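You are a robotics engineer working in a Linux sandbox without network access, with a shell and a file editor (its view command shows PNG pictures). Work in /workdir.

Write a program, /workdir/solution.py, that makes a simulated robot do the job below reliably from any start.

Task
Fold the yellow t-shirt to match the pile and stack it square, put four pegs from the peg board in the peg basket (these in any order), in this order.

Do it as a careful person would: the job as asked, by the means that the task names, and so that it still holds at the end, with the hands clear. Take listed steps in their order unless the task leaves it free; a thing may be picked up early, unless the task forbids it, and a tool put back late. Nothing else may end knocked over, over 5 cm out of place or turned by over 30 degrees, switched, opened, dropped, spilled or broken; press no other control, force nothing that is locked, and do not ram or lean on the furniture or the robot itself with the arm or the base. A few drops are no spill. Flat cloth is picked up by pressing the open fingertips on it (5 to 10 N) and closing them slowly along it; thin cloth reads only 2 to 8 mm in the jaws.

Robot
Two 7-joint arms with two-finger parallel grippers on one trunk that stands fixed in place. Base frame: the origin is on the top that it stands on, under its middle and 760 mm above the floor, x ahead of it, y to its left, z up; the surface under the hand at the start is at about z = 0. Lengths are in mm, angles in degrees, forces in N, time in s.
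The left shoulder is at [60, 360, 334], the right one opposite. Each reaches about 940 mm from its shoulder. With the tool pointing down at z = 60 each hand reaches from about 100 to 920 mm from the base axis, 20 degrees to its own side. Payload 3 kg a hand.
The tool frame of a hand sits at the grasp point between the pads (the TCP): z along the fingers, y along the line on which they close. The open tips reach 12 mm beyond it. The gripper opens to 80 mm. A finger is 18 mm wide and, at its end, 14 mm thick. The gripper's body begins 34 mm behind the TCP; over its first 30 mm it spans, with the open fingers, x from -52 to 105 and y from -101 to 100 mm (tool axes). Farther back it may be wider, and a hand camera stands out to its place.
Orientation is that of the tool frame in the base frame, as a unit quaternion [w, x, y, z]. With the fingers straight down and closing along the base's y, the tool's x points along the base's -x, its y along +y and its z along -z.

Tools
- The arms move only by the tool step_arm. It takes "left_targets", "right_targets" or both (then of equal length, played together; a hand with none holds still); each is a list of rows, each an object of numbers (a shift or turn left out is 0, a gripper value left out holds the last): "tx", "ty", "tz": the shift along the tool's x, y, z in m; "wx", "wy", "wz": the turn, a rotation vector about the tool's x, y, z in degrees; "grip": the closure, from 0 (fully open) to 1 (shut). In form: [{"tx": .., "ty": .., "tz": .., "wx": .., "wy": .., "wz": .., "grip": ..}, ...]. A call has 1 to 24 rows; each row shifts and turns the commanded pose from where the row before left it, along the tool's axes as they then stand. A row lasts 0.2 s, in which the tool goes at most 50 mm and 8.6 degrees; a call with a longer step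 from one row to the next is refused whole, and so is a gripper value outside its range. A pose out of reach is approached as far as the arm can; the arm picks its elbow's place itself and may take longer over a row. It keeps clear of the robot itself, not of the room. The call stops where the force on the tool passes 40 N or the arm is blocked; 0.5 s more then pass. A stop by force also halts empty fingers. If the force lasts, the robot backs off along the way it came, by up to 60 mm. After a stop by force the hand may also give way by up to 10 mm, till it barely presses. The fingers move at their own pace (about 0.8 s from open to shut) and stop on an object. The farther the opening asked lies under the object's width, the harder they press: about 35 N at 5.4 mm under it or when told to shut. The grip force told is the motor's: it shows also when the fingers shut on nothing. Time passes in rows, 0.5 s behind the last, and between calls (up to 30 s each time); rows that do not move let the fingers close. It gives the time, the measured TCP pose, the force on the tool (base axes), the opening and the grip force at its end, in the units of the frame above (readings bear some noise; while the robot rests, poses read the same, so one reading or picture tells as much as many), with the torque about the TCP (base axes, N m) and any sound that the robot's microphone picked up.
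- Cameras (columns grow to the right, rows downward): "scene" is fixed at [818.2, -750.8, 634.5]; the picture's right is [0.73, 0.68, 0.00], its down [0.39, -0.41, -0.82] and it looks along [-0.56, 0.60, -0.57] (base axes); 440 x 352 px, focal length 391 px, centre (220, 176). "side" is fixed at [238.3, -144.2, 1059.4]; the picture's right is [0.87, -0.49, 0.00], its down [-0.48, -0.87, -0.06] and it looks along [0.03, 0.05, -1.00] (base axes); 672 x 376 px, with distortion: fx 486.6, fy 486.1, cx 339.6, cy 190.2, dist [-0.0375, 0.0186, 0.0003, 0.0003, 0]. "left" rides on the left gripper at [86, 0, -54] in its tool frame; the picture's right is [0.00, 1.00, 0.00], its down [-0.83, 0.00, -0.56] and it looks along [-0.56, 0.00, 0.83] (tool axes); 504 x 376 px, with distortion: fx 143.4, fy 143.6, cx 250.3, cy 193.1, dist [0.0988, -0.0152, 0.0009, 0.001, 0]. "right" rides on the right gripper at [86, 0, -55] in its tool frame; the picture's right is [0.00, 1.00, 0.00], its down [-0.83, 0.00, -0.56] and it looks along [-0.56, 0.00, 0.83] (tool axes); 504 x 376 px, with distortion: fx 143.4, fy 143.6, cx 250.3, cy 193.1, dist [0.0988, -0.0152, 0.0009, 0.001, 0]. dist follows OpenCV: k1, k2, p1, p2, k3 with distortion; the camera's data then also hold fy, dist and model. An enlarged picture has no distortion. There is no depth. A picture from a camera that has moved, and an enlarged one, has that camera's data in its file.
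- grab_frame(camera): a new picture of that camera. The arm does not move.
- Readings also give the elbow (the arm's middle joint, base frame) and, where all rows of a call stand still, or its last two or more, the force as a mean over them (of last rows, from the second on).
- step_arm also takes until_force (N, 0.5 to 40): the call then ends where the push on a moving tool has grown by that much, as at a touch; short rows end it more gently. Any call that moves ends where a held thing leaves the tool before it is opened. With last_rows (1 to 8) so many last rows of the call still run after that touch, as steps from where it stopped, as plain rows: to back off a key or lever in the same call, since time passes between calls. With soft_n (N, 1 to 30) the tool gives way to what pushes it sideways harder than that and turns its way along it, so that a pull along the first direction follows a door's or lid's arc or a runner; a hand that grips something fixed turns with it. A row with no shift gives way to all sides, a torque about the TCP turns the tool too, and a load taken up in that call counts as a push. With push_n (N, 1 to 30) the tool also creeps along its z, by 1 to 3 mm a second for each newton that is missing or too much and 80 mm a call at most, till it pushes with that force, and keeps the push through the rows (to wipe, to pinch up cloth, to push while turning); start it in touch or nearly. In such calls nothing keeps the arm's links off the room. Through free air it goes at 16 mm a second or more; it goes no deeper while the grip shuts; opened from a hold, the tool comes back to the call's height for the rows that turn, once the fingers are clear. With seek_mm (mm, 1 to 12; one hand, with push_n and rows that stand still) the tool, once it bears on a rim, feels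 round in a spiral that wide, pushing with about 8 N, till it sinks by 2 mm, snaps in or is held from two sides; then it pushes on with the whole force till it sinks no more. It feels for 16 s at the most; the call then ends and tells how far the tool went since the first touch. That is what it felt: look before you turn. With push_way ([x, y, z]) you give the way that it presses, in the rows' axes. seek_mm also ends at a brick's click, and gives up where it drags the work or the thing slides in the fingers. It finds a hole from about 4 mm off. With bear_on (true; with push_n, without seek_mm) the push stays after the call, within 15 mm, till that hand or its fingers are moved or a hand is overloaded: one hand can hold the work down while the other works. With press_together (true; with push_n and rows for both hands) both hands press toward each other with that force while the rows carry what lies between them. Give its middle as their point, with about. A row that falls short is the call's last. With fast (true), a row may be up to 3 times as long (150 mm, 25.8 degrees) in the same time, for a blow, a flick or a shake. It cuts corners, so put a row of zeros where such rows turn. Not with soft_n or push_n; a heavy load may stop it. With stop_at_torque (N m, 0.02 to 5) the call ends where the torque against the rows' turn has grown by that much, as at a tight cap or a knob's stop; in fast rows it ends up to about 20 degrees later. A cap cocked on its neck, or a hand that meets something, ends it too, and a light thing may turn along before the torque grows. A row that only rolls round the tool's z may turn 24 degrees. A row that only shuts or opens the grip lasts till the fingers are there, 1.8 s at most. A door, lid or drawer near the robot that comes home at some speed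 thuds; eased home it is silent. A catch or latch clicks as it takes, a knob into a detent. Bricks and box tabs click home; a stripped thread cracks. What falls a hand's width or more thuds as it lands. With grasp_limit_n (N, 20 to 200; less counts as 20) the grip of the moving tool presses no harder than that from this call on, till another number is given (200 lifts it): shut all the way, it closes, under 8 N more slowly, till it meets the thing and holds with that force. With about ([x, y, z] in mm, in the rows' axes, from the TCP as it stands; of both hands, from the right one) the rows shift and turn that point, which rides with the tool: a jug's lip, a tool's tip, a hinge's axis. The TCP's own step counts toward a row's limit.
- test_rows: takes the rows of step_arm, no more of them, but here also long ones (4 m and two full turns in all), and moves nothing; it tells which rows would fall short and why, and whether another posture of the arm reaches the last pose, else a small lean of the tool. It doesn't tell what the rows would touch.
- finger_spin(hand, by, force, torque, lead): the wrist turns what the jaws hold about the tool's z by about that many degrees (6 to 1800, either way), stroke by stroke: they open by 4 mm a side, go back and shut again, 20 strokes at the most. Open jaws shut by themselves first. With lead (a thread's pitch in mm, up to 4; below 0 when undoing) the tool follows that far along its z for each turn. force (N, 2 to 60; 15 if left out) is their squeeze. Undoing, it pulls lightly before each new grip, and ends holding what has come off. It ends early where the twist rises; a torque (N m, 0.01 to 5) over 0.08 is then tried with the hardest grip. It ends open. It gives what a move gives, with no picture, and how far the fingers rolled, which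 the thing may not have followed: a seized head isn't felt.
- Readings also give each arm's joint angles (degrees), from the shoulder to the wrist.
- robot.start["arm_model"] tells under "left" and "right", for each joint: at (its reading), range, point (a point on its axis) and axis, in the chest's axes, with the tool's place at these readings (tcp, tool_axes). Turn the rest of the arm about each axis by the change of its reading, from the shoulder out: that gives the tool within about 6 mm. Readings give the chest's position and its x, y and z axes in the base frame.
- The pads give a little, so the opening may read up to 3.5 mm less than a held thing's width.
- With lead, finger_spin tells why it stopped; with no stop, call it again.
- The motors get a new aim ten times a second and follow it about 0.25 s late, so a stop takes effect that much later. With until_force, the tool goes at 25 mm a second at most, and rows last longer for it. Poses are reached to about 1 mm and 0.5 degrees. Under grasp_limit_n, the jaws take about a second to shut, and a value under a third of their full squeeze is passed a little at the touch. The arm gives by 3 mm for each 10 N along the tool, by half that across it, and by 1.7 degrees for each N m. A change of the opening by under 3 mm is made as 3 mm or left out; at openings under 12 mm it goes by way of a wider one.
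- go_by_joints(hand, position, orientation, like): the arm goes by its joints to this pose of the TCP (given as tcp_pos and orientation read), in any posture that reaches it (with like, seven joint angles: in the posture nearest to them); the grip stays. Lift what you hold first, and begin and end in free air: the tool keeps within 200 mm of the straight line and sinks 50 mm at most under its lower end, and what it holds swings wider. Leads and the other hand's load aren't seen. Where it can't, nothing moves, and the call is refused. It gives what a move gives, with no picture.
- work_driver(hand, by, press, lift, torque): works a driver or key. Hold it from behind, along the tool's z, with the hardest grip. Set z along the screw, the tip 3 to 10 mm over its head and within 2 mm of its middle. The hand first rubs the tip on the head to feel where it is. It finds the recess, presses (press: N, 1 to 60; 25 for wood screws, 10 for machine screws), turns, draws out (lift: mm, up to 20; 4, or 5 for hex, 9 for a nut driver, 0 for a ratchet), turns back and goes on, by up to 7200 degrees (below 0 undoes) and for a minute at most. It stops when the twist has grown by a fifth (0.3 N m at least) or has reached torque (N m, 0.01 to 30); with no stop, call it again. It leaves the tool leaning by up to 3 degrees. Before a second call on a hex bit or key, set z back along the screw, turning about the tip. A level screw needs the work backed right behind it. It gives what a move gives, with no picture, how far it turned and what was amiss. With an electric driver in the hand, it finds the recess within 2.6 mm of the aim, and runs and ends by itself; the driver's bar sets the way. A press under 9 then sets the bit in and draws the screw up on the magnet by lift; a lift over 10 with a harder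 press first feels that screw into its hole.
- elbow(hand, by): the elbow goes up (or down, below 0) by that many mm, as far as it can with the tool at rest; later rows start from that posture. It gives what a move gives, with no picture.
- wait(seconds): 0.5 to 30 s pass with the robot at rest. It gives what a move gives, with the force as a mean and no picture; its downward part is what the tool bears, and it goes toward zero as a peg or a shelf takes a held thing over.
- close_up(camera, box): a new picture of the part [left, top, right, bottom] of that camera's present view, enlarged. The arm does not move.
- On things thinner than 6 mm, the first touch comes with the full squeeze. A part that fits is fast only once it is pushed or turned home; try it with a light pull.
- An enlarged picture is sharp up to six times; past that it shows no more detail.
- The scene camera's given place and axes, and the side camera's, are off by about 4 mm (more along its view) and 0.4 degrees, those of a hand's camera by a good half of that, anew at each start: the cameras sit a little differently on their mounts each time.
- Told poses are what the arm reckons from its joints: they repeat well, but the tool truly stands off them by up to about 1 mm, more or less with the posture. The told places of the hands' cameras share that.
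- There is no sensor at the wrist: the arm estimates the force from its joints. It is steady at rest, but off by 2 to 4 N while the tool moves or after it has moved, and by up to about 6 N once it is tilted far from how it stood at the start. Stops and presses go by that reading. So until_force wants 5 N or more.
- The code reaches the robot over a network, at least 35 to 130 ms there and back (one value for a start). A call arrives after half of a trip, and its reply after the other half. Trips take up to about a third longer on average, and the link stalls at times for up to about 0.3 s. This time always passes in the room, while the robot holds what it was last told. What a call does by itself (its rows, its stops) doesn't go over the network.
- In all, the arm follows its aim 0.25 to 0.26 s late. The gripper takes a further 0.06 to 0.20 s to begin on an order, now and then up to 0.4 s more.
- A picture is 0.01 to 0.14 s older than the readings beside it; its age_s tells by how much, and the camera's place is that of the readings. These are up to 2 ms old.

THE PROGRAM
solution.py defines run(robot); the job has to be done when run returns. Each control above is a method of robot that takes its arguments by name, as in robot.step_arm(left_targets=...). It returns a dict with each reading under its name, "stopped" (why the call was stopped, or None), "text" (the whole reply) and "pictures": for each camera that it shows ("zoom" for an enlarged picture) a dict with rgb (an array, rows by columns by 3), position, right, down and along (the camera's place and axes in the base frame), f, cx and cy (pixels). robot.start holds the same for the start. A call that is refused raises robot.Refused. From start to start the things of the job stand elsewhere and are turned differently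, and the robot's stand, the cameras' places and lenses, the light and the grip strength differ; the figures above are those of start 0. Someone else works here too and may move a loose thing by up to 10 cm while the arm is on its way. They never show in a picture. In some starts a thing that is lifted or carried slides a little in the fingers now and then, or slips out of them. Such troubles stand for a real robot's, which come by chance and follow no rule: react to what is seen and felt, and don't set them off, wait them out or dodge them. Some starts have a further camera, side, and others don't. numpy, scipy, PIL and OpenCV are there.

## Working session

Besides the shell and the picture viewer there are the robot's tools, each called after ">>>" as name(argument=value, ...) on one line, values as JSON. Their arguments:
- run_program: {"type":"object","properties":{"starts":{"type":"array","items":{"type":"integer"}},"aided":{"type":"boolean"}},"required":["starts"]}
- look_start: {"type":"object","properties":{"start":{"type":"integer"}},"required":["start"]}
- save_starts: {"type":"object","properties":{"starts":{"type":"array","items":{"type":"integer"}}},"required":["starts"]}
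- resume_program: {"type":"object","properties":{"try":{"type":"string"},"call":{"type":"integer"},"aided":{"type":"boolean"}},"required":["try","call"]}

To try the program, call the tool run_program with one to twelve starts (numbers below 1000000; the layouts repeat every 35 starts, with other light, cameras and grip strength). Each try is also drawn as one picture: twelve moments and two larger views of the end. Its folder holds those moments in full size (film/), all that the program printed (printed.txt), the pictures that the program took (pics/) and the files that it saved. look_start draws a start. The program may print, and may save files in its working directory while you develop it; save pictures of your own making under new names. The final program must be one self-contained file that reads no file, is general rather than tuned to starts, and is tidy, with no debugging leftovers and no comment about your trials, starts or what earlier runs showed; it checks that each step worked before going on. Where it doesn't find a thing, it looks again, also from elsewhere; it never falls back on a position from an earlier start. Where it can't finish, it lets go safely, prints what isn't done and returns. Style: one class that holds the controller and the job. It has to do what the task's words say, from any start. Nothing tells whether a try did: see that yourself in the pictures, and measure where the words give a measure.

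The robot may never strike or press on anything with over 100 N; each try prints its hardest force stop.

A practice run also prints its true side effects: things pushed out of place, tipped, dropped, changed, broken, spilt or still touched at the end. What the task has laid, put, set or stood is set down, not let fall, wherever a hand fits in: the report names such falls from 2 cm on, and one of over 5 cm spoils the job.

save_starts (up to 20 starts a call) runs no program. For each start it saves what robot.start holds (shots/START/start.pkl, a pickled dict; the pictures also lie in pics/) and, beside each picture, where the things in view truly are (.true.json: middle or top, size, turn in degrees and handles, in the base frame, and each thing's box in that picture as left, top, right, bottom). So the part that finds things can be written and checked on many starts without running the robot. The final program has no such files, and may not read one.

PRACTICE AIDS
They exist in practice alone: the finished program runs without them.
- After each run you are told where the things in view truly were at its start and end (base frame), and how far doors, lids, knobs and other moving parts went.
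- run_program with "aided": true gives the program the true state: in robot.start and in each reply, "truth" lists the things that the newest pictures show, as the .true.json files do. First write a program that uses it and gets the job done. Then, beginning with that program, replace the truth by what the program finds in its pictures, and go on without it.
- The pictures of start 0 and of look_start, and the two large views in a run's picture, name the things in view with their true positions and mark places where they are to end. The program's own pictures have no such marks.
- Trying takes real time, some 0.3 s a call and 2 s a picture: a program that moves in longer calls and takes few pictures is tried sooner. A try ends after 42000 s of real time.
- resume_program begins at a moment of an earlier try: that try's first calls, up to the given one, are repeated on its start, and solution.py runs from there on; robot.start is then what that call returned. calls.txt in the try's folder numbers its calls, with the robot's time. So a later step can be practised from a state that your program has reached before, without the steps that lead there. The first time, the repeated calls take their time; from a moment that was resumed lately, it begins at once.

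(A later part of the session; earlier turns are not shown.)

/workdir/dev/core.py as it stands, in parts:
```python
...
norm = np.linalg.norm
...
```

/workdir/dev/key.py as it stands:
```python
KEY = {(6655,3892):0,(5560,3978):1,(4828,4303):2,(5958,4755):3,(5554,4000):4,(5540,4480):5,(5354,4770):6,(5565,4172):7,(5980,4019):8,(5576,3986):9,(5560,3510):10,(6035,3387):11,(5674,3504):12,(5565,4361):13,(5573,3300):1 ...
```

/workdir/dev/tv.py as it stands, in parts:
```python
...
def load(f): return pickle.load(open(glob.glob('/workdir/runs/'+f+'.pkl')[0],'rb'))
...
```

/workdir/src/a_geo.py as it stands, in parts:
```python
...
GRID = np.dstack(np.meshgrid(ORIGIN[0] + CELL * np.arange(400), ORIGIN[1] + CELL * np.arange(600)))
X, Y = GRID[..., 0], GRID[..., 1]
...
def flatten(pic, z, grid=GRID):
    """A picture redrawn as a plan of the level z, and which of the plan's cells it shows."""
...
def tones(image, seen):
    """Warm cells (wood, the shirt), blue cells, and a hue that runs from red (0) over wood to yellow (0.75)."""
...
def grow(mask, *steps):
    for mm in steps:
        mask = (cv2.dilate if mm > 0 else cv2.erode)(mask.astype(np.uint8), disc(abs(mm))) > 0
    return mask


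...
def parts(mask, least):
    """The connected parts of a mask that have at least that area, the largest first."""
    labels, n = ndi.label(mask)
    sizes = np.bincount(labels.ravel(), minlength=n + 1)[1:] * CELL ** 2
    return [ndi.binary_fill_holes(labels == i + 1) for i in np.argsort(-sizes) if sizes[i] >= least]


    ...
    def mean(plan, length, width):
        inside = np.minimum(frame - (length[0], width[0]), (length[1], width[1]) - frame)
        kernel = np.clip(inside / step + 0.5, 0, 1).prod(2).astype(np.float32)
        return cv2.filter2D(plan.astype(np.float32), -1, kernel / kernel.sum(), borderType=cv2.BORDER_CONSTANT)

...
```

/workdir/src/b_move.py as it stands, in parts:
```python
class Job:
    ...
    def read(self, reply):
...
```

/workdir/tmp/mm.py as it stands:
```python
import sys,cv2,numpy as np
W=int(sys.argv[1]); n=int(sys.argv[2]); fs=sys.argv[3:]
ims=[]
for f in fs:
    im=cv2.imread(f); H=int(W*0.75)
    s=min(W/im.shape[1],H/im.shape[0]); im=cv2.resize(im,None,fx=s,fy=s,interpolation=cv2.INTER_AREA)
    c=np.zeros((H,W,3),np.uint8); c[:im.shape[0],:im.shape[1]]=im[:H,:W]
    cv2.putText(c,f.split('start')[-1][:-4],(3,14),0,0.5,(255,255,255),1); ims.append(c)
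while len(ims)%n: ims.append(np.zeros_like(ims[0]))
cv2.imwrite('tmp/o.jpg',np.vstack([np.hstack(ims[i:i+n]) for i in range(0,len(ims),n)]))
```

```bash
cd /workdir; f(){ echo "== $1"; grep -n -m$2 -B$3 -A$4 "TROUBLE" runs/013_start$1/log.txt | grep -v "stopped in row.*as much as was asked" | sed -E 's/\(the readings are.*measured one//; s/0\.([0-9]{2})[0-9]{5,}/0.\1/g' | cut -c1-190; }; f 15 2 9 3; f 26 2 8 3; f 33 1 3 1; f 24 1 7 0; f 8 1 4 0
```

```text
== 15
24-    look red 0.0 leaf 0.0 hem [[342.0, 102.0], [356.0, -204.0], 362.6, None]
25-    keep 03_hem [[356.0, -206.0, 11.0], [340.0, 104.0, 6.0], [575.0, 189.0, 1.0], [589.0, -240.0, 1.0]] [493.0, -18.0, 6.0] 0.63 34.0
26-    lay at 216.0 -5 -4
27-[1029| 35.7] pinch 5 L 353 91 139 (-0 1 1) F -0 -1 3 w30.1 g0 j-3/-5 R 364 -195 139 (1 2 1) F 0 -1 -1 w30.1 g0 j-10/21
28-[1054| 37.9] pinch 4 L 352 94 22 (0 -1 -0) F 2 0 2 w30.1 g0 j20/-1 R 365 -194 22 (-0 1 0) F -0 -1 -0 w30.1 g0 j17/11
29-[1212| 44.2] pinch {'push_n': 7} 5 L 353 93 15 (-1 0 7) F 2 -2 7 w2.9 g5 j21/-1 R 366 -195 15 (-1 1 7) F -1 -3 15 w4.0 g22 j19/9
30-    WEAK ['left']
31-[1286| 46.4] pinch 2 L 353 93 15 (0 0 -0) F -0 0 3 w2.9 g5 j21/-1
32-       stopped in row 2 (right hand): the force on the tool passed its limit at 49 N  []
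33:    TROUBLE stopped in row 2 (right hand): the force on the tool passed its limit at 49 N  open_out>shake>lay_by_hem>hoist>pinch>go>play
34-[1351| 48.4] recover 1 L 353 93 15 (0 0 0) F -0 0 2 w35.7 g0 j21/-1 R 365 -195 15 (0 0 0) F -0 -1 3 w35.9 g0 j19/9
35-[1374| 51.0] clear 8 L 339 -38 559 (1 -1 1) F -1 -2 1 w39.8 g0 j-2/6 R 401 -400 339 (-1 -0 1) F 0 0 1 w40.0 g0 j-37/-1
36-    pair [574.0, 204.0] [344.0, 104.0] unlike 0.40 nan {'hem': [501.4, 113.1], 'way': -102.3, 'length': 331.2, 'width': 277.0, 'skew': 10, 'misfit': 5.6}
--
53-    pair [342.0, 98.0] [612.0, 164.0] unlike 0.34 nan {'hem': [477.3, 106.1], 'way': -96.8, 'length': 327.6, 'width': 290.0, 'skew': -40, 'misfit': 5.2}
54-    look red 0.0 leaf 0.0 hem [[344.0, -218.0], [342.0, 98.0], 0.36, None]
55-    keep 05_hem [[342.0, -220.0, 5.0], [337.0, 95.0, 5.0], [573.0, 181.0, 1.0], [595.0, -245.0, 1.0]] [497.0, -27.0, 6.0] 0.65 30.0
56-    lay at 216.0 -5 -4
57-[1768| 76.0] pinch 5 L 350 89 142 (1 -1 -2) F -1 -1 1 w30.1 g0 j-3/2 R 359 -207 141 (-1 -1 -1) F 2 -1 -1 w29.5 g0 j-15/46
58-[1771| 77.2] pinch 2 L 352 87 71 (-1 0 1) F -2 1 1 w30.1 g0 j10/2 R 354 -207 71 (-0 -0 1) F 1 -1 -2 w29.5 g0 j6/50
59-[1802| 80.5] pinch {'until_force': 5} 10 L 350 88 22 (1 -0 0) F -0 -1 1 w30.1 g0 j20/0 R 352 -207 22 (1 -0 -0) F 2 -2 1 w29.5 g0 j20/33
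60-[1887| 84.6] pinch {'push_n': 7} 5 L 350 87 15 (0 0 7) F 2 -1 2 w3.1 g4 j21/0 R 353 -208 17 (-1 1 5) F 2 -0 -0 w2.5 g23 j21/31
61-       stopped in row 5 (right hand): the force on the tool passed its limit at 54 N  []
62:    TROUBLE stopped in row 5 (right hand): the force on the tool passed its limit at 54 N  open_out>shake>lay_by_hem>hoist>pinch>play
63-[1925| 86.6] recover 1 L 350 87 15 (0 0 0) F 4 -1 1 w36.1 g0 j21/0 R 353 -208 16 (0 0 1) F 4 -2 1 w36.4 g0 j22/31
64-[1947| 89.9] clear 8 L 340 -38 560 (-0 -0 -0) F -0 -0 1 w40.2 g0 j-1/15 R 400 -400 339 (0 0 1) F -0 -1 -1 w40.5 g0 j-39/17
65-    pair [572.0, 194.0] [342.0, 100.0] unlike 0.41 nan {'hem': [506.8, 107.9], 'way': -106.5, 'length': 339.0, 'width': 288.0, 'skew': 2, 'misfit': 6.0}
== 26
11-[ 596| 17.2] pinch {'push_n': 7} 5 L 286 75 16 (-2 1 6) F 2 1 7 w6.6 g17 j21/2 R 467 67 19 (0 -0 4) F 4 2 7 w5.7 g4 j39/9
12-    WEAK ['right']
13-[ 660| 18.4] pinch 2 R 467 67 19 (0 -0 0) F 1 -1 7 w2.7 g15 j39/9
14-[ 814| 22.3] hoist 9 L 237 62 482 (3 -0 3) F 1 1 -0 w5.7 g15 j-38/8 R 238 -122 481 (2 2 4) F 0 1 0 w2.4 g14 j-59/30
15-[ 920| 25.8] stretch {'until_force': 5} 24 L 236 122 482 (-1 58 0) F 3 -4 -0 w5.7 g15 j-47/4 R 238 -181 482 (1 -59 -0) F 2 2 -0 w2.4 g14 j-63/23
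17-[1034| 29.4] spread 14 L 556 81 62 (23 -3 -27) F 1 0 -1 w5.7 g15 j29/-1 R 556 -192 64 (23 -2 -29) F -1 -1 6 w2.7 g15 j31/37
18-       stopped in row 14 (right hand): the force on the tool passed its limit at 54 N  []
19:    TROUBLE stopped in row 14 (right hand): the force on the tool passed its limit at 54 N  open_out>shake>spread>go>play
20-[1069| 30.6] recover 1 L 556 80 63 (0 1 -1) F 0 -0 -1 w35.7 g0 j29/-1 R 556 -192 64 (0 -1 0) F 3 -1 6 w35.4 g0 j31/37
21-[1117| 33.1] clear 8 L 339 -68 560 (1 0 -0) F 1 1 0 w39.9 g0 j3/14 R 400 -401 340 (-0 1 0) F 2 1 -1 w39.6 g0 j-42/28
22-    pair [576.0, -220.0] [616.0, 52.0] unlike 0.21 nan None
23-    pair [390.0, 114.0] [616.0, 52.0] unlike 0.42 nan None
24-    pair [546.0, 110.0] [314.0, 70.0] unlike 0.36 nan {'hem': [431.8, 108.3], 'way': -69.9, 'length': 357.9, 'width': 260.0, 'skew': 22, 'misfit': 8.9}
25-    look red 0.0 leaf 0.0 hem None
26-    keep 03_spread [[465.0, -168.0, 2.0], [410.0, -209.0, 7.0], [343.0, 14.0, 1.0], [562.0, 56.0, 1.0]] [464.0, 91.0, 2.0] 0.5 77.0
27-[1125| 36.0] pinch 5 L 330 63 140 (1 0 0) F 2 0 0 w35.7 g0 j-2/6 R 465 -212 141 (-1 -1 -1) F 1 -1 -2 w35.7 g0 j2/58
28-[1135| 36.9] pinch 2 L 332 64 72 (-0 -0 -0) F 1 1 1 w35.7 g0 j10/5 R 464 -212 72 (-0 -1 0) F 1 1 -0 w35.7 g0 j18/39
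29-[1167| 38.3] pinch {'until_force': 5} 11 L 332 63 64 (-0 0 -42) F 1 2 -0 w35.7 g0 j12/4 R 464 -213 64 (-0 -1 -42) F 2 1 0 w35.7 g0 j20/37
31:    TROUBLE something is in the way of a hand open_out>shake>spread>hoist>pinch
32-[1194| 39.1] recover 1 L 332 63 64 (0 -0 0) F 1 2 -0 w35.7 g0 j12/4 R 464 -213 64 (0 0 0) F 2 1 -0 w35.7 g0 j20/37
33-[1243| 41.4] clear 7 L 339 -69 560 (1 1 0) F -1 0 2 w39.9 g0 j4/15 R 398 -400 339 (2 -0 1) F 1 -1 0 w39.6 g0 j-43/29
34-    pair [574.0, -218.0] [616.0, 52.0] unlike 0.33 nan None
== 33
7-    keep 02_spread [[392.0, -7.0, 1.0], [395.0, -59.0, 1.0], [396.0, -157.0, 1.0], [317.0, -4.0, 1.0]] [390.0, -63.0, 46.0] 0.2 97.0
8-[  20|  5.1] pinch 5 L 282 -21 141 (1 -1 -1) F -2 0 1 w36.0 g0 j2/19 R 402 -151 139 (0 -0 1) F -1 -2 -1 w36.0 g0 j-2/-14
9-[  45|  6.4] pinch 4 L 283 -22 72 (-0 0 -50) F -1 0 1 w36.0 g0 j14/12 R 402 -152 49 (-0 0 -27) F -0 -0 -2 w36.0 g0 j15/-4
10:    TROUBLE an arm fell short of its goal open_out>shake>spread>hoist>pinch>go>play
11-[  78|  7.2] recover 1 L 283 -22 72 (0 -0 0) F -1 0 1 w36.0 g0 j14/12 R 402 -152 49 (0 0 0) F -0 0 -2 w36.0 g0 j15/-4
== 24
58-    keep 07_strip [[158.0, -123.0, 34.0], [159.0, -2.0, 15.0], [515.0, -22.0, 18.0], [443.0, 71.0, 17.0]] [572.0, -40.0, 4.0] 0.43 35.0
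59-[1935| 92.5] pinch 5 L 437 51 141 (3 0 -1) F -1 -1 0 w40.3 g0 j9/11 R 562 -63 138 (-0 1 2) F 0 0 -1 w40.0 g0 j22/14
60-[1969| 94.7] pinch 4 L 440 52 25 (-0 -1 1) F 0 -1 2 w40.3 g0 j27/6 R 561 -60 27 (1 -1 -1) F 0 -1 0 w40.0 g0 j36/10
61-[2157|101.1] pinch {'push_n': 7} 5 L 440 52 15 (-0 0 10) F -1 -1 7 w3.2 g7 j28/6 R 561 -60 17 (-1 0 10) F -1 -1 7 w4.3 g8 j38/10
62-    WEAK ['left']
63-[2334|106.9] pinch 2 L 440 52 15 (0 0 0) F -1 -1 7 w3.2 g7 j28/6
64-[2445|109.6] lift_strip 13 L 382 42 203 (-139 -24 284) F 1 -1 -0 w3.1 g7 j-4/7 R 501 -70 207 (-137 -25 280) F 1 -1 0 w3.9 g8 j31/79
65:    TROUBLE an arm fell short of its goal fold_shirt>lift_strip>go>play
== 8
74-[2508|129.2] pinch 4 L 574 56 26 (-0 0 0) F -1 1 2 w39.8 g0 j48/39 R 584 -77 25 (0 0 1) F 0 2 -1 w40.3 g0 j37/5
75-[2569|131.4] pinch {'push_n': 7} 5 L 574 56 20 (0 0 6) F -1 1 6 w2.4 g36 j48/39 R 584 -77 17 (-0 -0 8) F -2 1 8 w1.3 g36 j38/5
76-[2608|132.7] lift_strip 12 L 555 57 93 (-180 12 394) F -1 -1 0 w2.4 g36 j42/51 R 563 -75 89 (-178 13 398) F 0 -0 -3 w0.0 g26 j27/7
77-       stopped in row 3 (right hand): the held thing left the tool; the commanded pose is now the measured one []
78:    TROUBLE stopped in row 3 (right hand): the held thing left the tool; the commanded pose is now the measured one fold_shirt>lift_strip>go>play
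```

```bash
cd /workdir; for s in 0 15 26 24 33; do echo == $s; awk '/basket \[\[/{p=1} p' runs/013_start$s/log.txt | grep -E "TROUBLE|plan |refused" | sed -E 's/0\.([0-9]{2})[0-9]{5,}/0.\1/g; s/\(the readings are.*measured one//; s/basket_pegs>//' | uniq | cut -c1-130 | awk '{k=$0} !(k in seen){seen[k]=1; print}' | head -16;  done
```

```text
== 0
    plan 0.0 right [363.7, -249.5] 90.0 [0.0, 0.0] 34.0 True
    plan 0.0 right [364.7, -251.5] 90.0 [0.0, 0.0] 34.0 True
    plan 4.8 right [318.9, -235.6] 85.0 [0.0, 0.0] 34.0 True
    plan 4.8 right [319.9, -234.6] 85.0 [0.0, 0.0] 34.0 True
    plan 30.0 left [271.7, -245.5] -90.0 [0.0, 0.0] 34.0 False
    plan 30.1 left [274.7, -247.5] -93.0 [0.0, 0.0] 34.0 False
    TROUBLE the peg is not in the jaws take_peg
    plan 0.17 right [341.7, -255.5] 85.0 [0.0, 0.0] 34.0 True
    plan 0.17 right [342.7, -255.5] 85.0 [0.0, 0.0] 34.0 True
    plan 30.3 left [225.7, -239.5] -100.0 [0.0, 0.0] 34.0 False
    plan 30.3 left [227.7, -242.5] -100.0 [0.0, 0.0] 34.0 False
    plan 0.33 right [398.0, -37.0] 80.0 [0.0, 0.0] 34.0 True
    TROUBLE the peg is not where it was seen take_peg
    plan 30.3 left [398.0, -42.0] -100.0 [0.0, 0.0] 34.0 False
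    plan 30.3 left [401.0, -35.0] -100.0 [0.0, 0.0] 34.0 False
    plan 30.3 left [397.0, -47.0] -100.0 [0.0, 0.0] 34.0 False
== 15
    plan 3.0 right [379.7, -390.5] 0.0 [0.0, 0.0] 34.0 True
    plan 3.0 right [379.7, -387.5] 0.0 [0.0, 0.0] 34.0 True
    TROUBLE a finger has landed on something take_peg
    plan 53.0 right [379.7, -390.5] 0.0 [0.0, 0.0] 34.0 True
    plan 53.0 right [379.7, -387.5] 0.0 [0.0, 0.0] 34.0 True
    plan 103.0 right [379.7, -390.5] 0.0 [0.0, 0.0] 34.0 True
    plan 103.0 right [379.7, -387.5] 0.0 [0.0, 0.0] 34.0 True
    plan 153.0 right [379.7, -390.5] 0.0 [0.0, 0.0] 34.0 True
    plan 153.0 right [379.7, -387.5] 0.0 [0.0, 0.0] 34.0 True
    plan 203.0 right [379.7, -390.5] 0.0 [0.0, 0.0] 34.0 True
    plan 203.0 right [379.7, -387.5] 0.0 [0.0, 0.0] 34.0 True
    plan 253.0 right [381.7, -390.5] 0.0 [0.0, 0.0] 34.0 True
    plan 253.0 right [379.7, -387.5] 0.0 [0.0, 0.0] 34.0 True
    plan 0.0 right [365.7, -326.5] 90.0 [0.0, 0.0] 34.0 True
    plan 0.1 right [364.7, -324.5] 87.0 [0.0, 0.0] 34.0 True
    plan 9.2 right [319.7, -324.5] 95.0 [-9.0, -0.8] 34.0 True
== 26
    plan 0.33 right [428.8, -266.2] 100.0 [0.0, 0.0] 34.0 True
    plan 0.53 right [429.8, -265.2] 106.0 [0.0, 0.0] 34.0 True
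    TROUBLE stopped in row 2 (right hand): the held thing left the tool; the commanded pose is now the measured one take_peg>go>pl
    plan 9.7 right [228.8, -156.2] 95.0 [-9.0, -0.8] 34.0 True
    TROUBLE the peg is not where it was seen take_peg
    plan 30.5 left [230.8, -164.2] -75.0 [0.0, 0.0] 34.0 False
    plan 30.1 left [227.8, -147.2] -93.0 [0.0, 0.0] 34.0 False
    TROUBLE the peg is not in the jaws take_peg
    plan 2.8 right [308.8, -206.2] 5.0 [0.0, 0.0] 34.0 True
    plan 31.1 right [272.4, -207.8] 165.0 [-2.3, -8.7] 34.0 True
    plan 16.1 right [280.2, -206.5] 162.0 [-2.8, -8.6] 34.0 True
    plan 0.83 right [454.0, -244.0] 115.0 [0.0, 0.0] 34.0 True
    plan 0.73 right [456.0, -243.0] 112.0 [0.0, 0.0] 34.0 True
    plan 30.8 left [452.0, -244.0] -65.0 [0.0, 0.0] 34.0 False
    plan 30.8 left [455.0, -237.0] -65.0 [0.0, 0.0] 34.0 False
    plan 0.83 right [415.0, 149.0] 115.0 [0.0, 0.0] 34.0 True
== 24
    plan 0.17 right [368.2, -337.1] 95.0 [0.0, 0.0] 34.0 True
    plan 0.27 right [370.2, -339.1] 98.0 [0.0, 0.0] 34.0 True
    plan 30.0 left [322.2, -339.1] -90.0 [0.0, 0.0] 34.0 False
    plan 30.0 left [323.2, -341.1] -90.0 [0.0, 0.0] 34.0 False
    plan 0.0 right [365.0, -182.0] 90.0 [0.0, 0.0] 34.0 True
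    plan 0.0 right [366.0, -189.0] 90.0 [0.0, 0.0] 34.0 True
    plan 30.2 left [276.2, -343.1] -85.0 [0.0, 0.0] 34.0 False
    plan 30.2 left [277.2, -344.1] -85.0 [0.0, 0.0] 34.0 False
    plan 0.17 right [365.0, -183.0] 95.0 [0.0, 0.0] 34.0 True
    plan 0.17 right [366.0, -188.0] 95.0 [0.0, 0.0] 34.0 True
    plan 68.5 left [221.0, -336.3] -205.0 [0.0, 0.0] 61.0 False
    refused left [221.0, -336.3, 135.0]
    TROUBLE a hand cannot get to its place take_peg>clear>travel
    plan 105.1 right [225.1, -349.6] -25.0 [-31.7, 14.8] 61.0 False
    plan 128.8 right [224.8, -345.0] -28.0 [-30.9, 16.4] 61.0 False
    TROUBLE stopped in row 1 (right hand): the held thing left the tool; the commanded pose is now the measured one set_down>go>pl
== 33
    plan 0.5 right [399.0, -374.6] 105.0 [0.0, 0.0] 34.0 True
    plan 0.4 right [398.0, -376.6] 102.0 [0.0, 0.0] 34.0 True
    plan 0.17 right [353.0, -382.6] 95.0 [0.0, 0.0] 34.0 True
    plan 0.17 right [352.0, -384.6] 95.0 [0.0, 0.0] 34.0 True
    plan 33.7 left [307.0, -390.6] -80.0 [1.7, -9.8] 34.0 False
    plan 33.7 left [305.0, -390.6] -80.0 [1.7, -9.8] 34.0 False
    plan 0.33 right [420.0, 90.0] 100.0 [0.0, 0.0] 34.0 True
    plan 0.33 right [419.0, 86.0] 100.0 [0.0, 0.0] 34.0 True
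    plan 40.0 left [257.5, -420.8] -100.0 [-2.6, -14.8] 34.0 False
    plan 40.0 left [255.5, -420.8] -100.0 [-2.6, -14.8] 34.0 False
    TROUBLE an arm fell short of its goal take_peg>go>play
    plan 71.8 right [255.0, -434.6] 35.0 [-24.6, -17.2] 61.0 False
    plan 73.2 right [254.0, -435.6] -55.0 [-14.3, 20.5] 61.0 False
    plan 1.17 right [419.0, 91.0] 125.0 [0.0, 0.0] 34.0 True
    plan 1.17 right [423.0, 83.0] 125.0 [0.0, 0.0] 34.0 True
```

```bash
cd /workdir; g(){ echo "== $1"; awk '/basket \[\[/{p=1} p' runs/013_start$1/log.txt | grep -v "stopped in row.*as much as was asked\|keep \|basket \[\| clear " | grep -m$2 -B$3 -A$4 "TROUBLE" | sed -E 's/\(the readings are.*measured one//; s/0\.([0-9]{2})[0-9]{5,}/0.\1/g' | cut -c1-170; }; g 0 2 8 4; g 26 2 9 2; g 24 2 7 3 | tail -12; head -4 runs/013_start26/log.txt | cut -c1-200; grep -h "edge " runs/013_start*/log.txt | grep lane | tr '\n' ';'
```

```text
== 0
    plan 30.0 left [271.7, -245.5] -90.0 [0.0, 0.0] 34.0 False
    close [[0.85, [228.7, -240.5], 81], [0.85, [274.7, -247.5], 87]] [[274.0, -243.0, 18.0], 88.0]
    plan 30.1 left [274.7, -247.5] -93.0 [0.0, 0.0] 34.0 False
[3329|234.8] take_peg 1 L 276 -248 136 (-1 0 -0) F 0 1 2 w33.9 g0 j34/27
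[3333|236.1] take_peg 4 L 274 -248 44 (0 0 0) F -0 2 2 w33.9 g0 j44/22
[3339|239.0] take_peg {'until_force': 5} 13 L 275 -247 22 (0 -0 -8) F 1 1 4 w33.9 g0 j46/21
[3342|239.8] take_peg 1 L 274 -247 23 (0 -0 -0) F 1 0 3 w33.9 g0 j46/21
[3344|240.9] take_peg 1 L 274 -247 23 (0 -0 0) F 1 0 3 w0.0 g27 j46/21
    TROUBLE the peg is not in the jaws basket_pegs>take_peg
[3345|241.9] drop_peg 1 L 274 -247 23 (0 0 0) F 1 0 3 w25.9 g0 j46/21
    pegs [[0.76, [341.7, -255.5], 85], [0.72, [225.7, -241.5], 80]]
    plan 0.17 right [341.7, -255.5] 85.0 [0.0, 0.0] 34.0 True
    close [[0.94, [342.7, -255.5], 85], [0.20, [238.7, -280.5], 79]] [[344.0, -254.0, 18.0], 85.0]
--
[3515|294.5] take_peg 2 L 228 -242 73 (0 -1 0) F 1 0 0 w15.7 g35 j38/26
[3526|296.9] set_down 9 L 400 -40 40 (0 0 0) F -1 -1 1 w15.7 g35 j30/21
[3538|299.3] set_down {'until_force': 5} 8 L 400 -40 13 (0 0 -3) F -2 1 3 w15.7 g35 j34/18
    set down [399.7, -40.1, 13.1]
[3541|300.4] set_down 2 L 399 -40 14 (1 -0 -0) F -0 1 1 w25.5 g0 j34/19
[3543|301.4] set_down 2 L 400 -39 74 (-1 -1 -0) F 0 1 0 w25.5 g0 j25/25
    plan 0.33 right [398.0, -37.0] 80.0 [0.0, 0.0] 34.0 True
    close [] [[400.0, -37.0, 8.0], 79.0]
    TROUBLE the peg is not where it was seen basket_pegs>take_peg
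    pegs []
    pegs []
    pegs [[0.73, [398.0, -42.0], 80]]
    plan 30.3 left [398.0, -42.0] -100.0 [0.0, 0.0] 34.0 False
== 26
    close [[0.75, [429.8, -265.2], 106], [0.20, [434.8, -326.2], 85]] [[429.0, -259.0, 18.0], 108.0]
    plan 0.53 right [429.8, -265.2] 106.0 [0.0, 0.0] 34.0 True
[3741|216.2] take_peg 1 R 430 -265 135 (0 -0 -0) F 1 -0 0 w34.2 g0 j-4/-3
[3744|217.6] take_peg 4 R 430 -266 44 (-0 1 0) F 2 -1 -1 w34.2 g0 j14/-1
[3751|220.5] take_peg {'until_force': 5} 13 R 430 -265 22 (-1 -0 -8) F 1 0 -0 w34.2 g0 j19/0
[3755|221.4] take_peg 1 R 430 -265 23 (0 0 -0) F 2 -0 0 w34.2 g0 j18/0
[3759|222.6] take_peg 1 R 430 -265 23 (-0 -0 0) F 2 -0 -1 w15.9 g20 j18/-1
[3767|223.7] take_peg 2 R 430 -265 73 (1 0 0) F 0 0 1 w0.0 g15 j8/-3
       stopped in row 2 (right hand): the held thing left the tool; the commanded pose is now the measured one []
    TROUBLE stopped in row 2 (right hand): the held thing left the tool; the commanded pose is now the measured one basket_pegs>take_peg>go>play
[3774|224.9] drop_peg 1 R 430 -265 73 (0 0 0) F 0 0 1 w26.1 g0 j8/-3
    pegs [[0.23, [228.8, -156.2], 95]]
    plan 9.7 right [228.8, -156.2] 95.0 [-9.0, -0.8] 34.0 True
    close [] [[276.0, -300.0, 18.0], 89.0]
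    TROUBLE the peg is not where it was seen basket_pegs>take_peg
    pegs [[0.27, [230.8, -164.2], 105]]
    plan 30.5 left [230.8, -164.2] -75.0 [0.0, 0.0] 34.0 False
--
[3289|293.9] take_peg 5 R 224 -345 43 (0 0 1) F -1 1 1 w60.6 g0 j5/10
[3295|296.4] take_peg {'until_force': 5} 13 R 226 -345 25 (-1 0 -11) F -0 1 1 w60.6 g0 j10/11
[3298|297.2] take_peg 1 R 225 -345 26 (1 -0 -0) F 0 1 1 w60.6 g0 j10/11
[3303|298.6] take_peg 1 R 225 -345 26 (-0 0 0) F 0 1 1 w16.0 g30 j10/11
[3306|299.6] take_peg 2 R 225 -344 77 (0 -1 -0) F -0 1 -1 w9.5 g0 j-3/10
[3308|300.1] set_down 8 R 229 -341 76 (137 157 -36) F -1 1 0 w0.0 g21 j-2/10
       stopped in row 1 (right hand): the held thing left the tool; the commanded pose is now the measured one []
    TROUBLE stopped in row 1 (right hand): the held thing left the tool; the commanded pose is now the measured one basket_pegs>set_down>go>play
[3310|301.3] drop_peg 1 R 229 -341 76 (0 -0 0) F -1 1 0 w26.0 g0 j-2/10
    pegs [[0.87, [230.2, -347.1], 10]]
    plan 32.7 left [230.2, -347.1] -170.0 [0.0, 0.0] 34.0 False
    variant 26 {'once': True, 'attempts': 1, 'looks': 9}
[   6|  1.8] clear 6 L 340 -10 560 (0 0 -0) F 0 3 -1 w39.9 g0 j-6/16 R 400 -400 340 (0 0 0) F 2 -1 1 w39.9 g0 j-38/-8
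    edge 624.0 lane -192.0 250.0
    keep 01_survey [[392.0, 93.0, 1.0], [395.0, 41.0, 1.0], [396.0, -57.0, 1.0], [317.0, 96.0, 1.0]] [390.0, 37.0, 46.0] 0.2 97.0
    edge 580.0 lane -182.0 260.0;    edge 624.0 lane -300.0 186.0;    edge 628.0 lane -252.0 198.0;    edge 628.0 lane -288.0 148.0;    edge 624.0 lane -278.0 148.0;    edge 626.0 lane -292.0 196.0;    edge 574.0 lane -264.0 216.0;    edge 624.0 lane -192.0 250.0;    edge 626.0 lane -300.0 164.0;    edge 624.0 lane -300.0 180.0;    edge 626.0 lane -290.0 202.0;    edge 572.0 lane -170.0 246.0;
```

```bash
cd /workdir; ls runs/013_start0/*close.jpg | head -8 | tr '\n' ' '; python3 tmp/mm.py 400 3 runs/013_start26/01_survey.jpg runs/013_start26/02_spread.jpg runs/013_start26/10_hem.jpg runs/013_start24/05_flip.jpg runs/013_start24/06_flip.jpg runs/013_start24/07_strip.jpg $(ls runs/013_start0/*close.jpg | sed -n '3p;4p;6p')
```

```text
runs/013_start0/17_close.jpg runs/013_start0/20_close.jpg runs/013_start0/23_close.jpg runs/013_start0/25_close.jpg runs/013_start0/28_close.jpg runs/013_start0/29_close.jpg runs/013_start0/33_close.jpg runs/013_start0/34_close.jpg 
```

View /workdir/tmp/o.jpg

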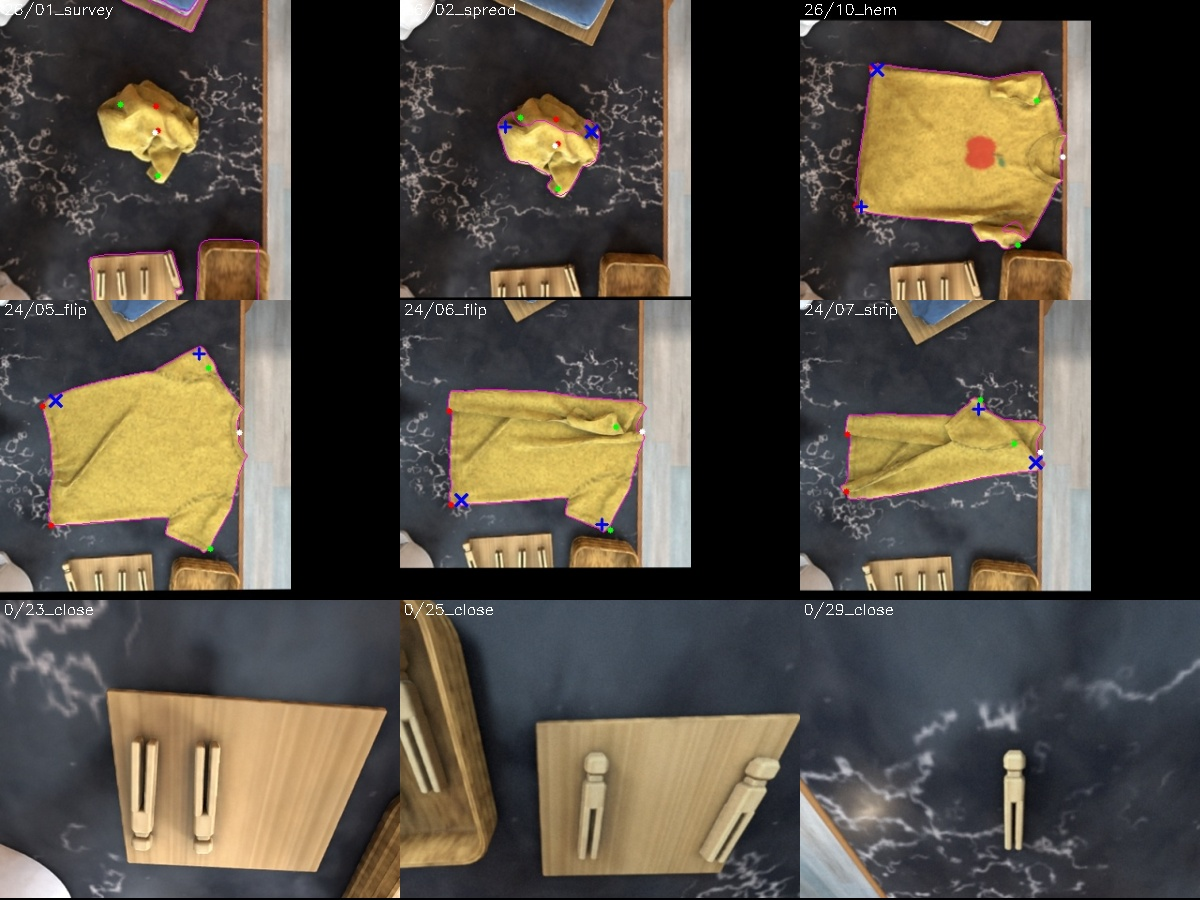

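```bash
cd /workdir; cat > tmp/t8.py <<'E'
import sys,glob,pickle,numpy as np,cv2
exec(open('/workdir/src/a_geo.py').read())
ims=[]
for f,z in (('013_start26/02_spread',6),('013_start26/03_spread',6),('013_start0/13_stack',68),('013_start19/13_stack',68),('013_start26/10_hem',6),('013_start19/06_flip',6)):
    d=pickle.load(open(f'runs/{f}.pkl','rb')); im,seen=flatten(d['pic'],z); warm,blue,hue=tones(im,seen)
    m=np.unpackbits(d['mask'])[:X.size].reshape(X.shape)>0
    h=cv2.applyColorMap(np.clip((hue-.4)/.5*255,0,255).astype(np.uint8),cv2.COLORMAP_JET); h[~warm]=0
    y=int((GRID[m][:,1].mean()+600)/2); y=np.clip(y,160,440)
    ims.append(np.vstack([im[:,:,::-1].astype(np.uint8)[y-160:y+160,100:350][::-1],h[y-160:y+160,100:350][::-1]]))
    print(f,np.percentile(hue[m],[5,25,50,75,95]).round(2))
cv2.imwrite('tmp/o.jpg',np.hstack(ims))
E
python3 tmp/t8.py
```

```text
013_start26/02_spread [0.63 0.76 0.81 0.85 0.92]
013_start26/03_spread [0.63 0.72 0.78 0.82 0.97]
013_start0/13_stack [0.21 0.75 0.78 0.81 0.86]
013_start19/13_stack [0.19 0.68 0.73 0.78 0.86]
013_start26/10_hem [0.61 0.73 0.76 0.77 0.8 ]
013_start19/06_flip [0.68 0.73 0.74 0.75 0.79]
```

View /workdir/tmp/o.jpg

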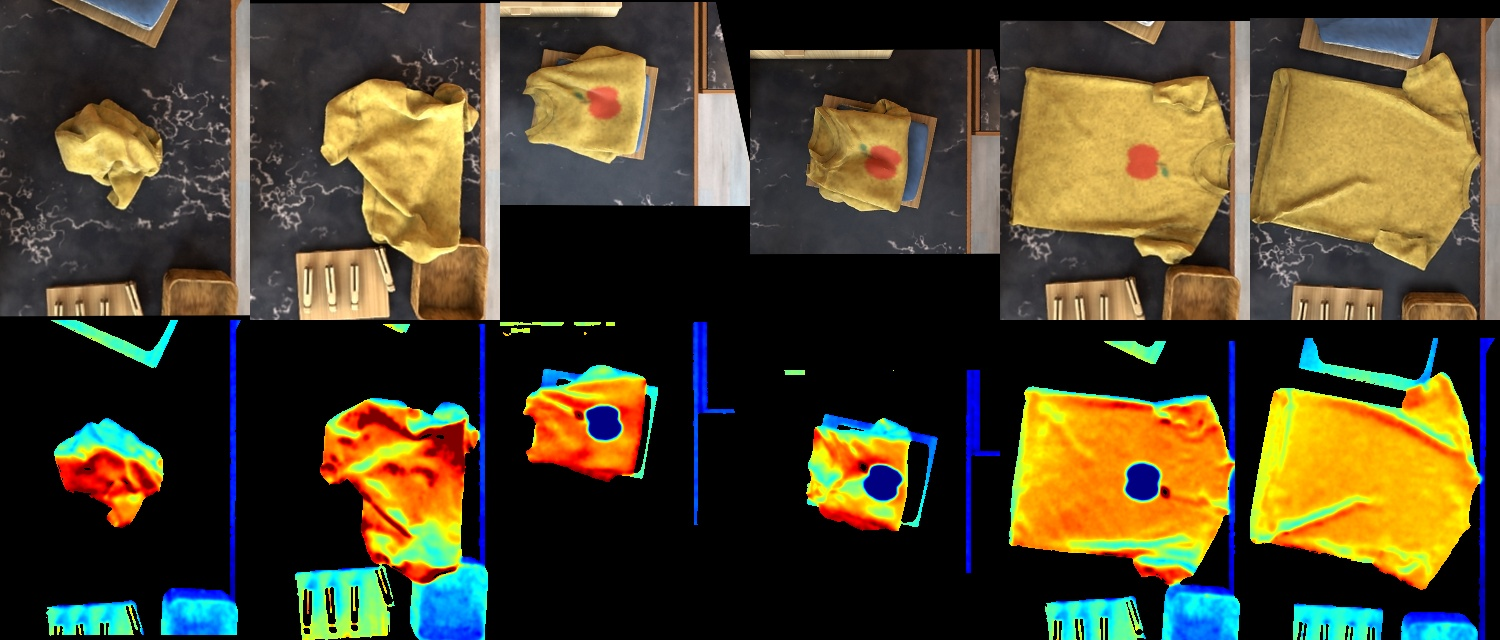

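```bash
cd /workdir; cat > tmp/t9.py <<'E'
import sys,glob,pickle,numpy as np,cv2
exec(open('/workdir/src/a_geo.py').read())
ims=[]
fs=sorted(glob.glob('runs/013_start*/01_survey.pkl'))+[f'runs/012_start{s}/01_survey.pkl' for s in (4,11,12,20,25,34)]
for f in fs:
    d=pickle.load(open(f,'rb')); im,seen=flatten(d['pic'],5); warm,blue,hue=tones(im,seen)
    t=[t for t in d['truth'] if t['name'].startswith('yellow')][0]
    heap=min(parts(grow(warm,-8,8),8000),key=lambda p:norm(GRID[p].mean(0)-t['centre'][:2]))
    th=np.unpackbits(d['things'])[:X.size].reshape(X.shape)>0
    bright=im.max(2); table=np.median(im[seen&(bright<=np.percentile(bright[seen],25))],0)+8
    L=np.log(cv2.GaussianBlur(im,(0,0),1.2)/(table/table.mean())**0.7+4)
    a,b=L[...,0]-L[...,1],L[...,1]-L[...,2]
    c=np.full((250,250,3),255,np.uint8)
    for m,col in ((grow(th&warm,-2)&(Y>0),(255,0,0)),(grow(th&warm,-2)&(Y<0),(0,0,255)),(grow(heap,-3)&warm,(0,160,0))):
        x=np.clip(a[m]*400+20,0,249).astype(int); y=np.clip(249-b[m]*130,0,249).astype(int); c[y,x]=col
    for v in (0.5,1,1.5): c[int(249-v*130),:8]=0
    for v in (0,.2,.4): c[-8:,int(v*400+20)]=0
    c[0]=c[:,0]=0
    cv2.putText(c,f.split('/')[1],(3,12),0,.45,(0,0,0),1); ims.append(c)
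cv2.imwrite('tmp/o.png',np.vstack([np.hstack(ims[i:i+6]) for i in range(0,18,6)]))
E
python3 tmp/t9.py
```

```text
(no output)
```

View /workdir/tmp/o.png

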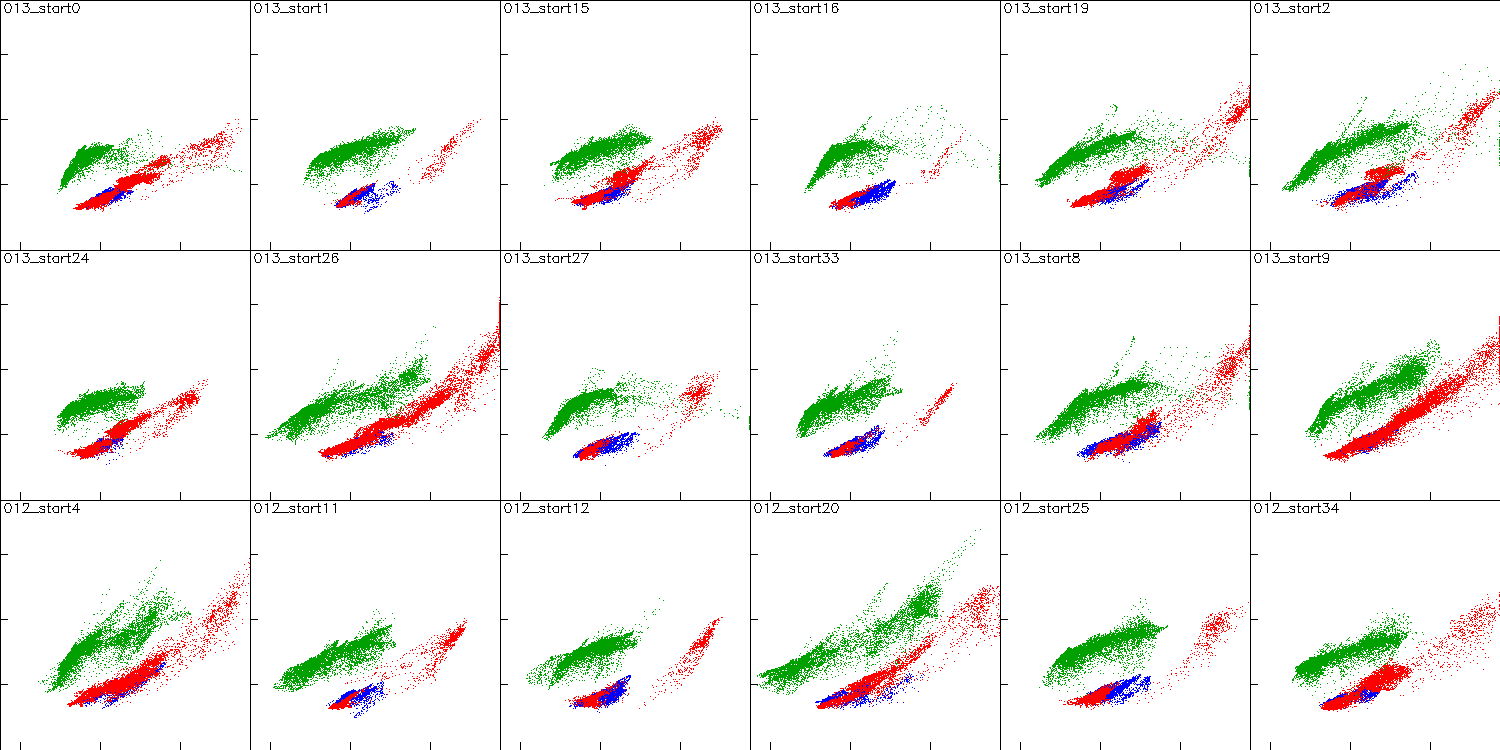

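```bash
cd /workdir; ls; ls dev tmp | head -120; wc -l src/*.py; cat build.py
```

```text
build.py
dev
mo.py
mo2.py
mont.py
pics
runs
shots
solution.py
src
start0
tmp
dev:
core.py
core_old.py
dbg.py
e1.py
e2.py
e3.py
e4.py
e5.py
e6.py
e7.py
e8.py
fake.py
hooks.py
key.py
kin.py
lib0.py
tv.py
v13.py
v_pegs.py
view.py

tmp:
a.png
all.py
b.png
c.txt
dry
dry5.py
dry6.py
dry8.py
dry9.py
hang.py
heap.py
k.py
m_scene0.png
m_scene1.png
m_scene2.png
m_side0.png
m_side1.png
m_side2.png
mm.py
o.jpg
o.png
o1.jpg
o2.jpg
o3.jpg
p.txt
pf.py
pf2.py
pf3.py
pf4.py
pg.py
pg2.py
pg3.py
pg4.py
pk.py
t1.py
t2.py
t3.py
t4.py
t5.py
t6.py
t7.py
t8.py
t9.py
  302 src/a_geo.py
  221 src/b_move.py
  404 src/c_cloth.py
  193 src/d_pegs.py
 1120 total
"""build.py final | dev [variants.py]"""
import sys, re
src = open('/workdir/src/a_geo.py').read() + '\n\n' + ''.join(open(f'/workdir/src/{n}.py').read() for n in ('b_move', 'c_cloth', 'd_pegs'))
if sys.argv[1] == 'final':
    src = re.sub(r"^ *self\.(note|keep|saw|show|blame|zoom|spy|portrait)\(.*\n", '', src, flags=re.M)
    src = re.sub(r" or VARY\('once', False\)", '', src)
    src = re.sub(r"VARY\('\w+', ([^()]+)\)", r'\1', src)
    out = sys.argv[2] if len(sys.argv) > 2 else '/workdir/solution.py'
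else:
    src = src.replace('class Job:', open('/workdir/dev/hooks.py').read() + open('/workdir/dev/key.py').read() + '\nclass Job(Debug):')
    src = src[:src.index('def run(robot):')] + open(sys.argv[2]).read() + '''
def run(robot):
    st = KEY.get((round(robot.start['left_tcp_pos'][0]*10), round(robot.start['right_tcp_pos'][0]*10)))
    CHOICE.update(variant(st)); j = Job(robot); j.note('variant', st, CHOICE)
    try: main(j)
    except Exception:
        j.note(traceback.format_exc()); print('crash')
'''
    out = '/workdir/solution.py'
compile(src, 'solution.py', 'exec'); open(out, 'w').write(src); print(len(src.split('\n')), 'lines')
```

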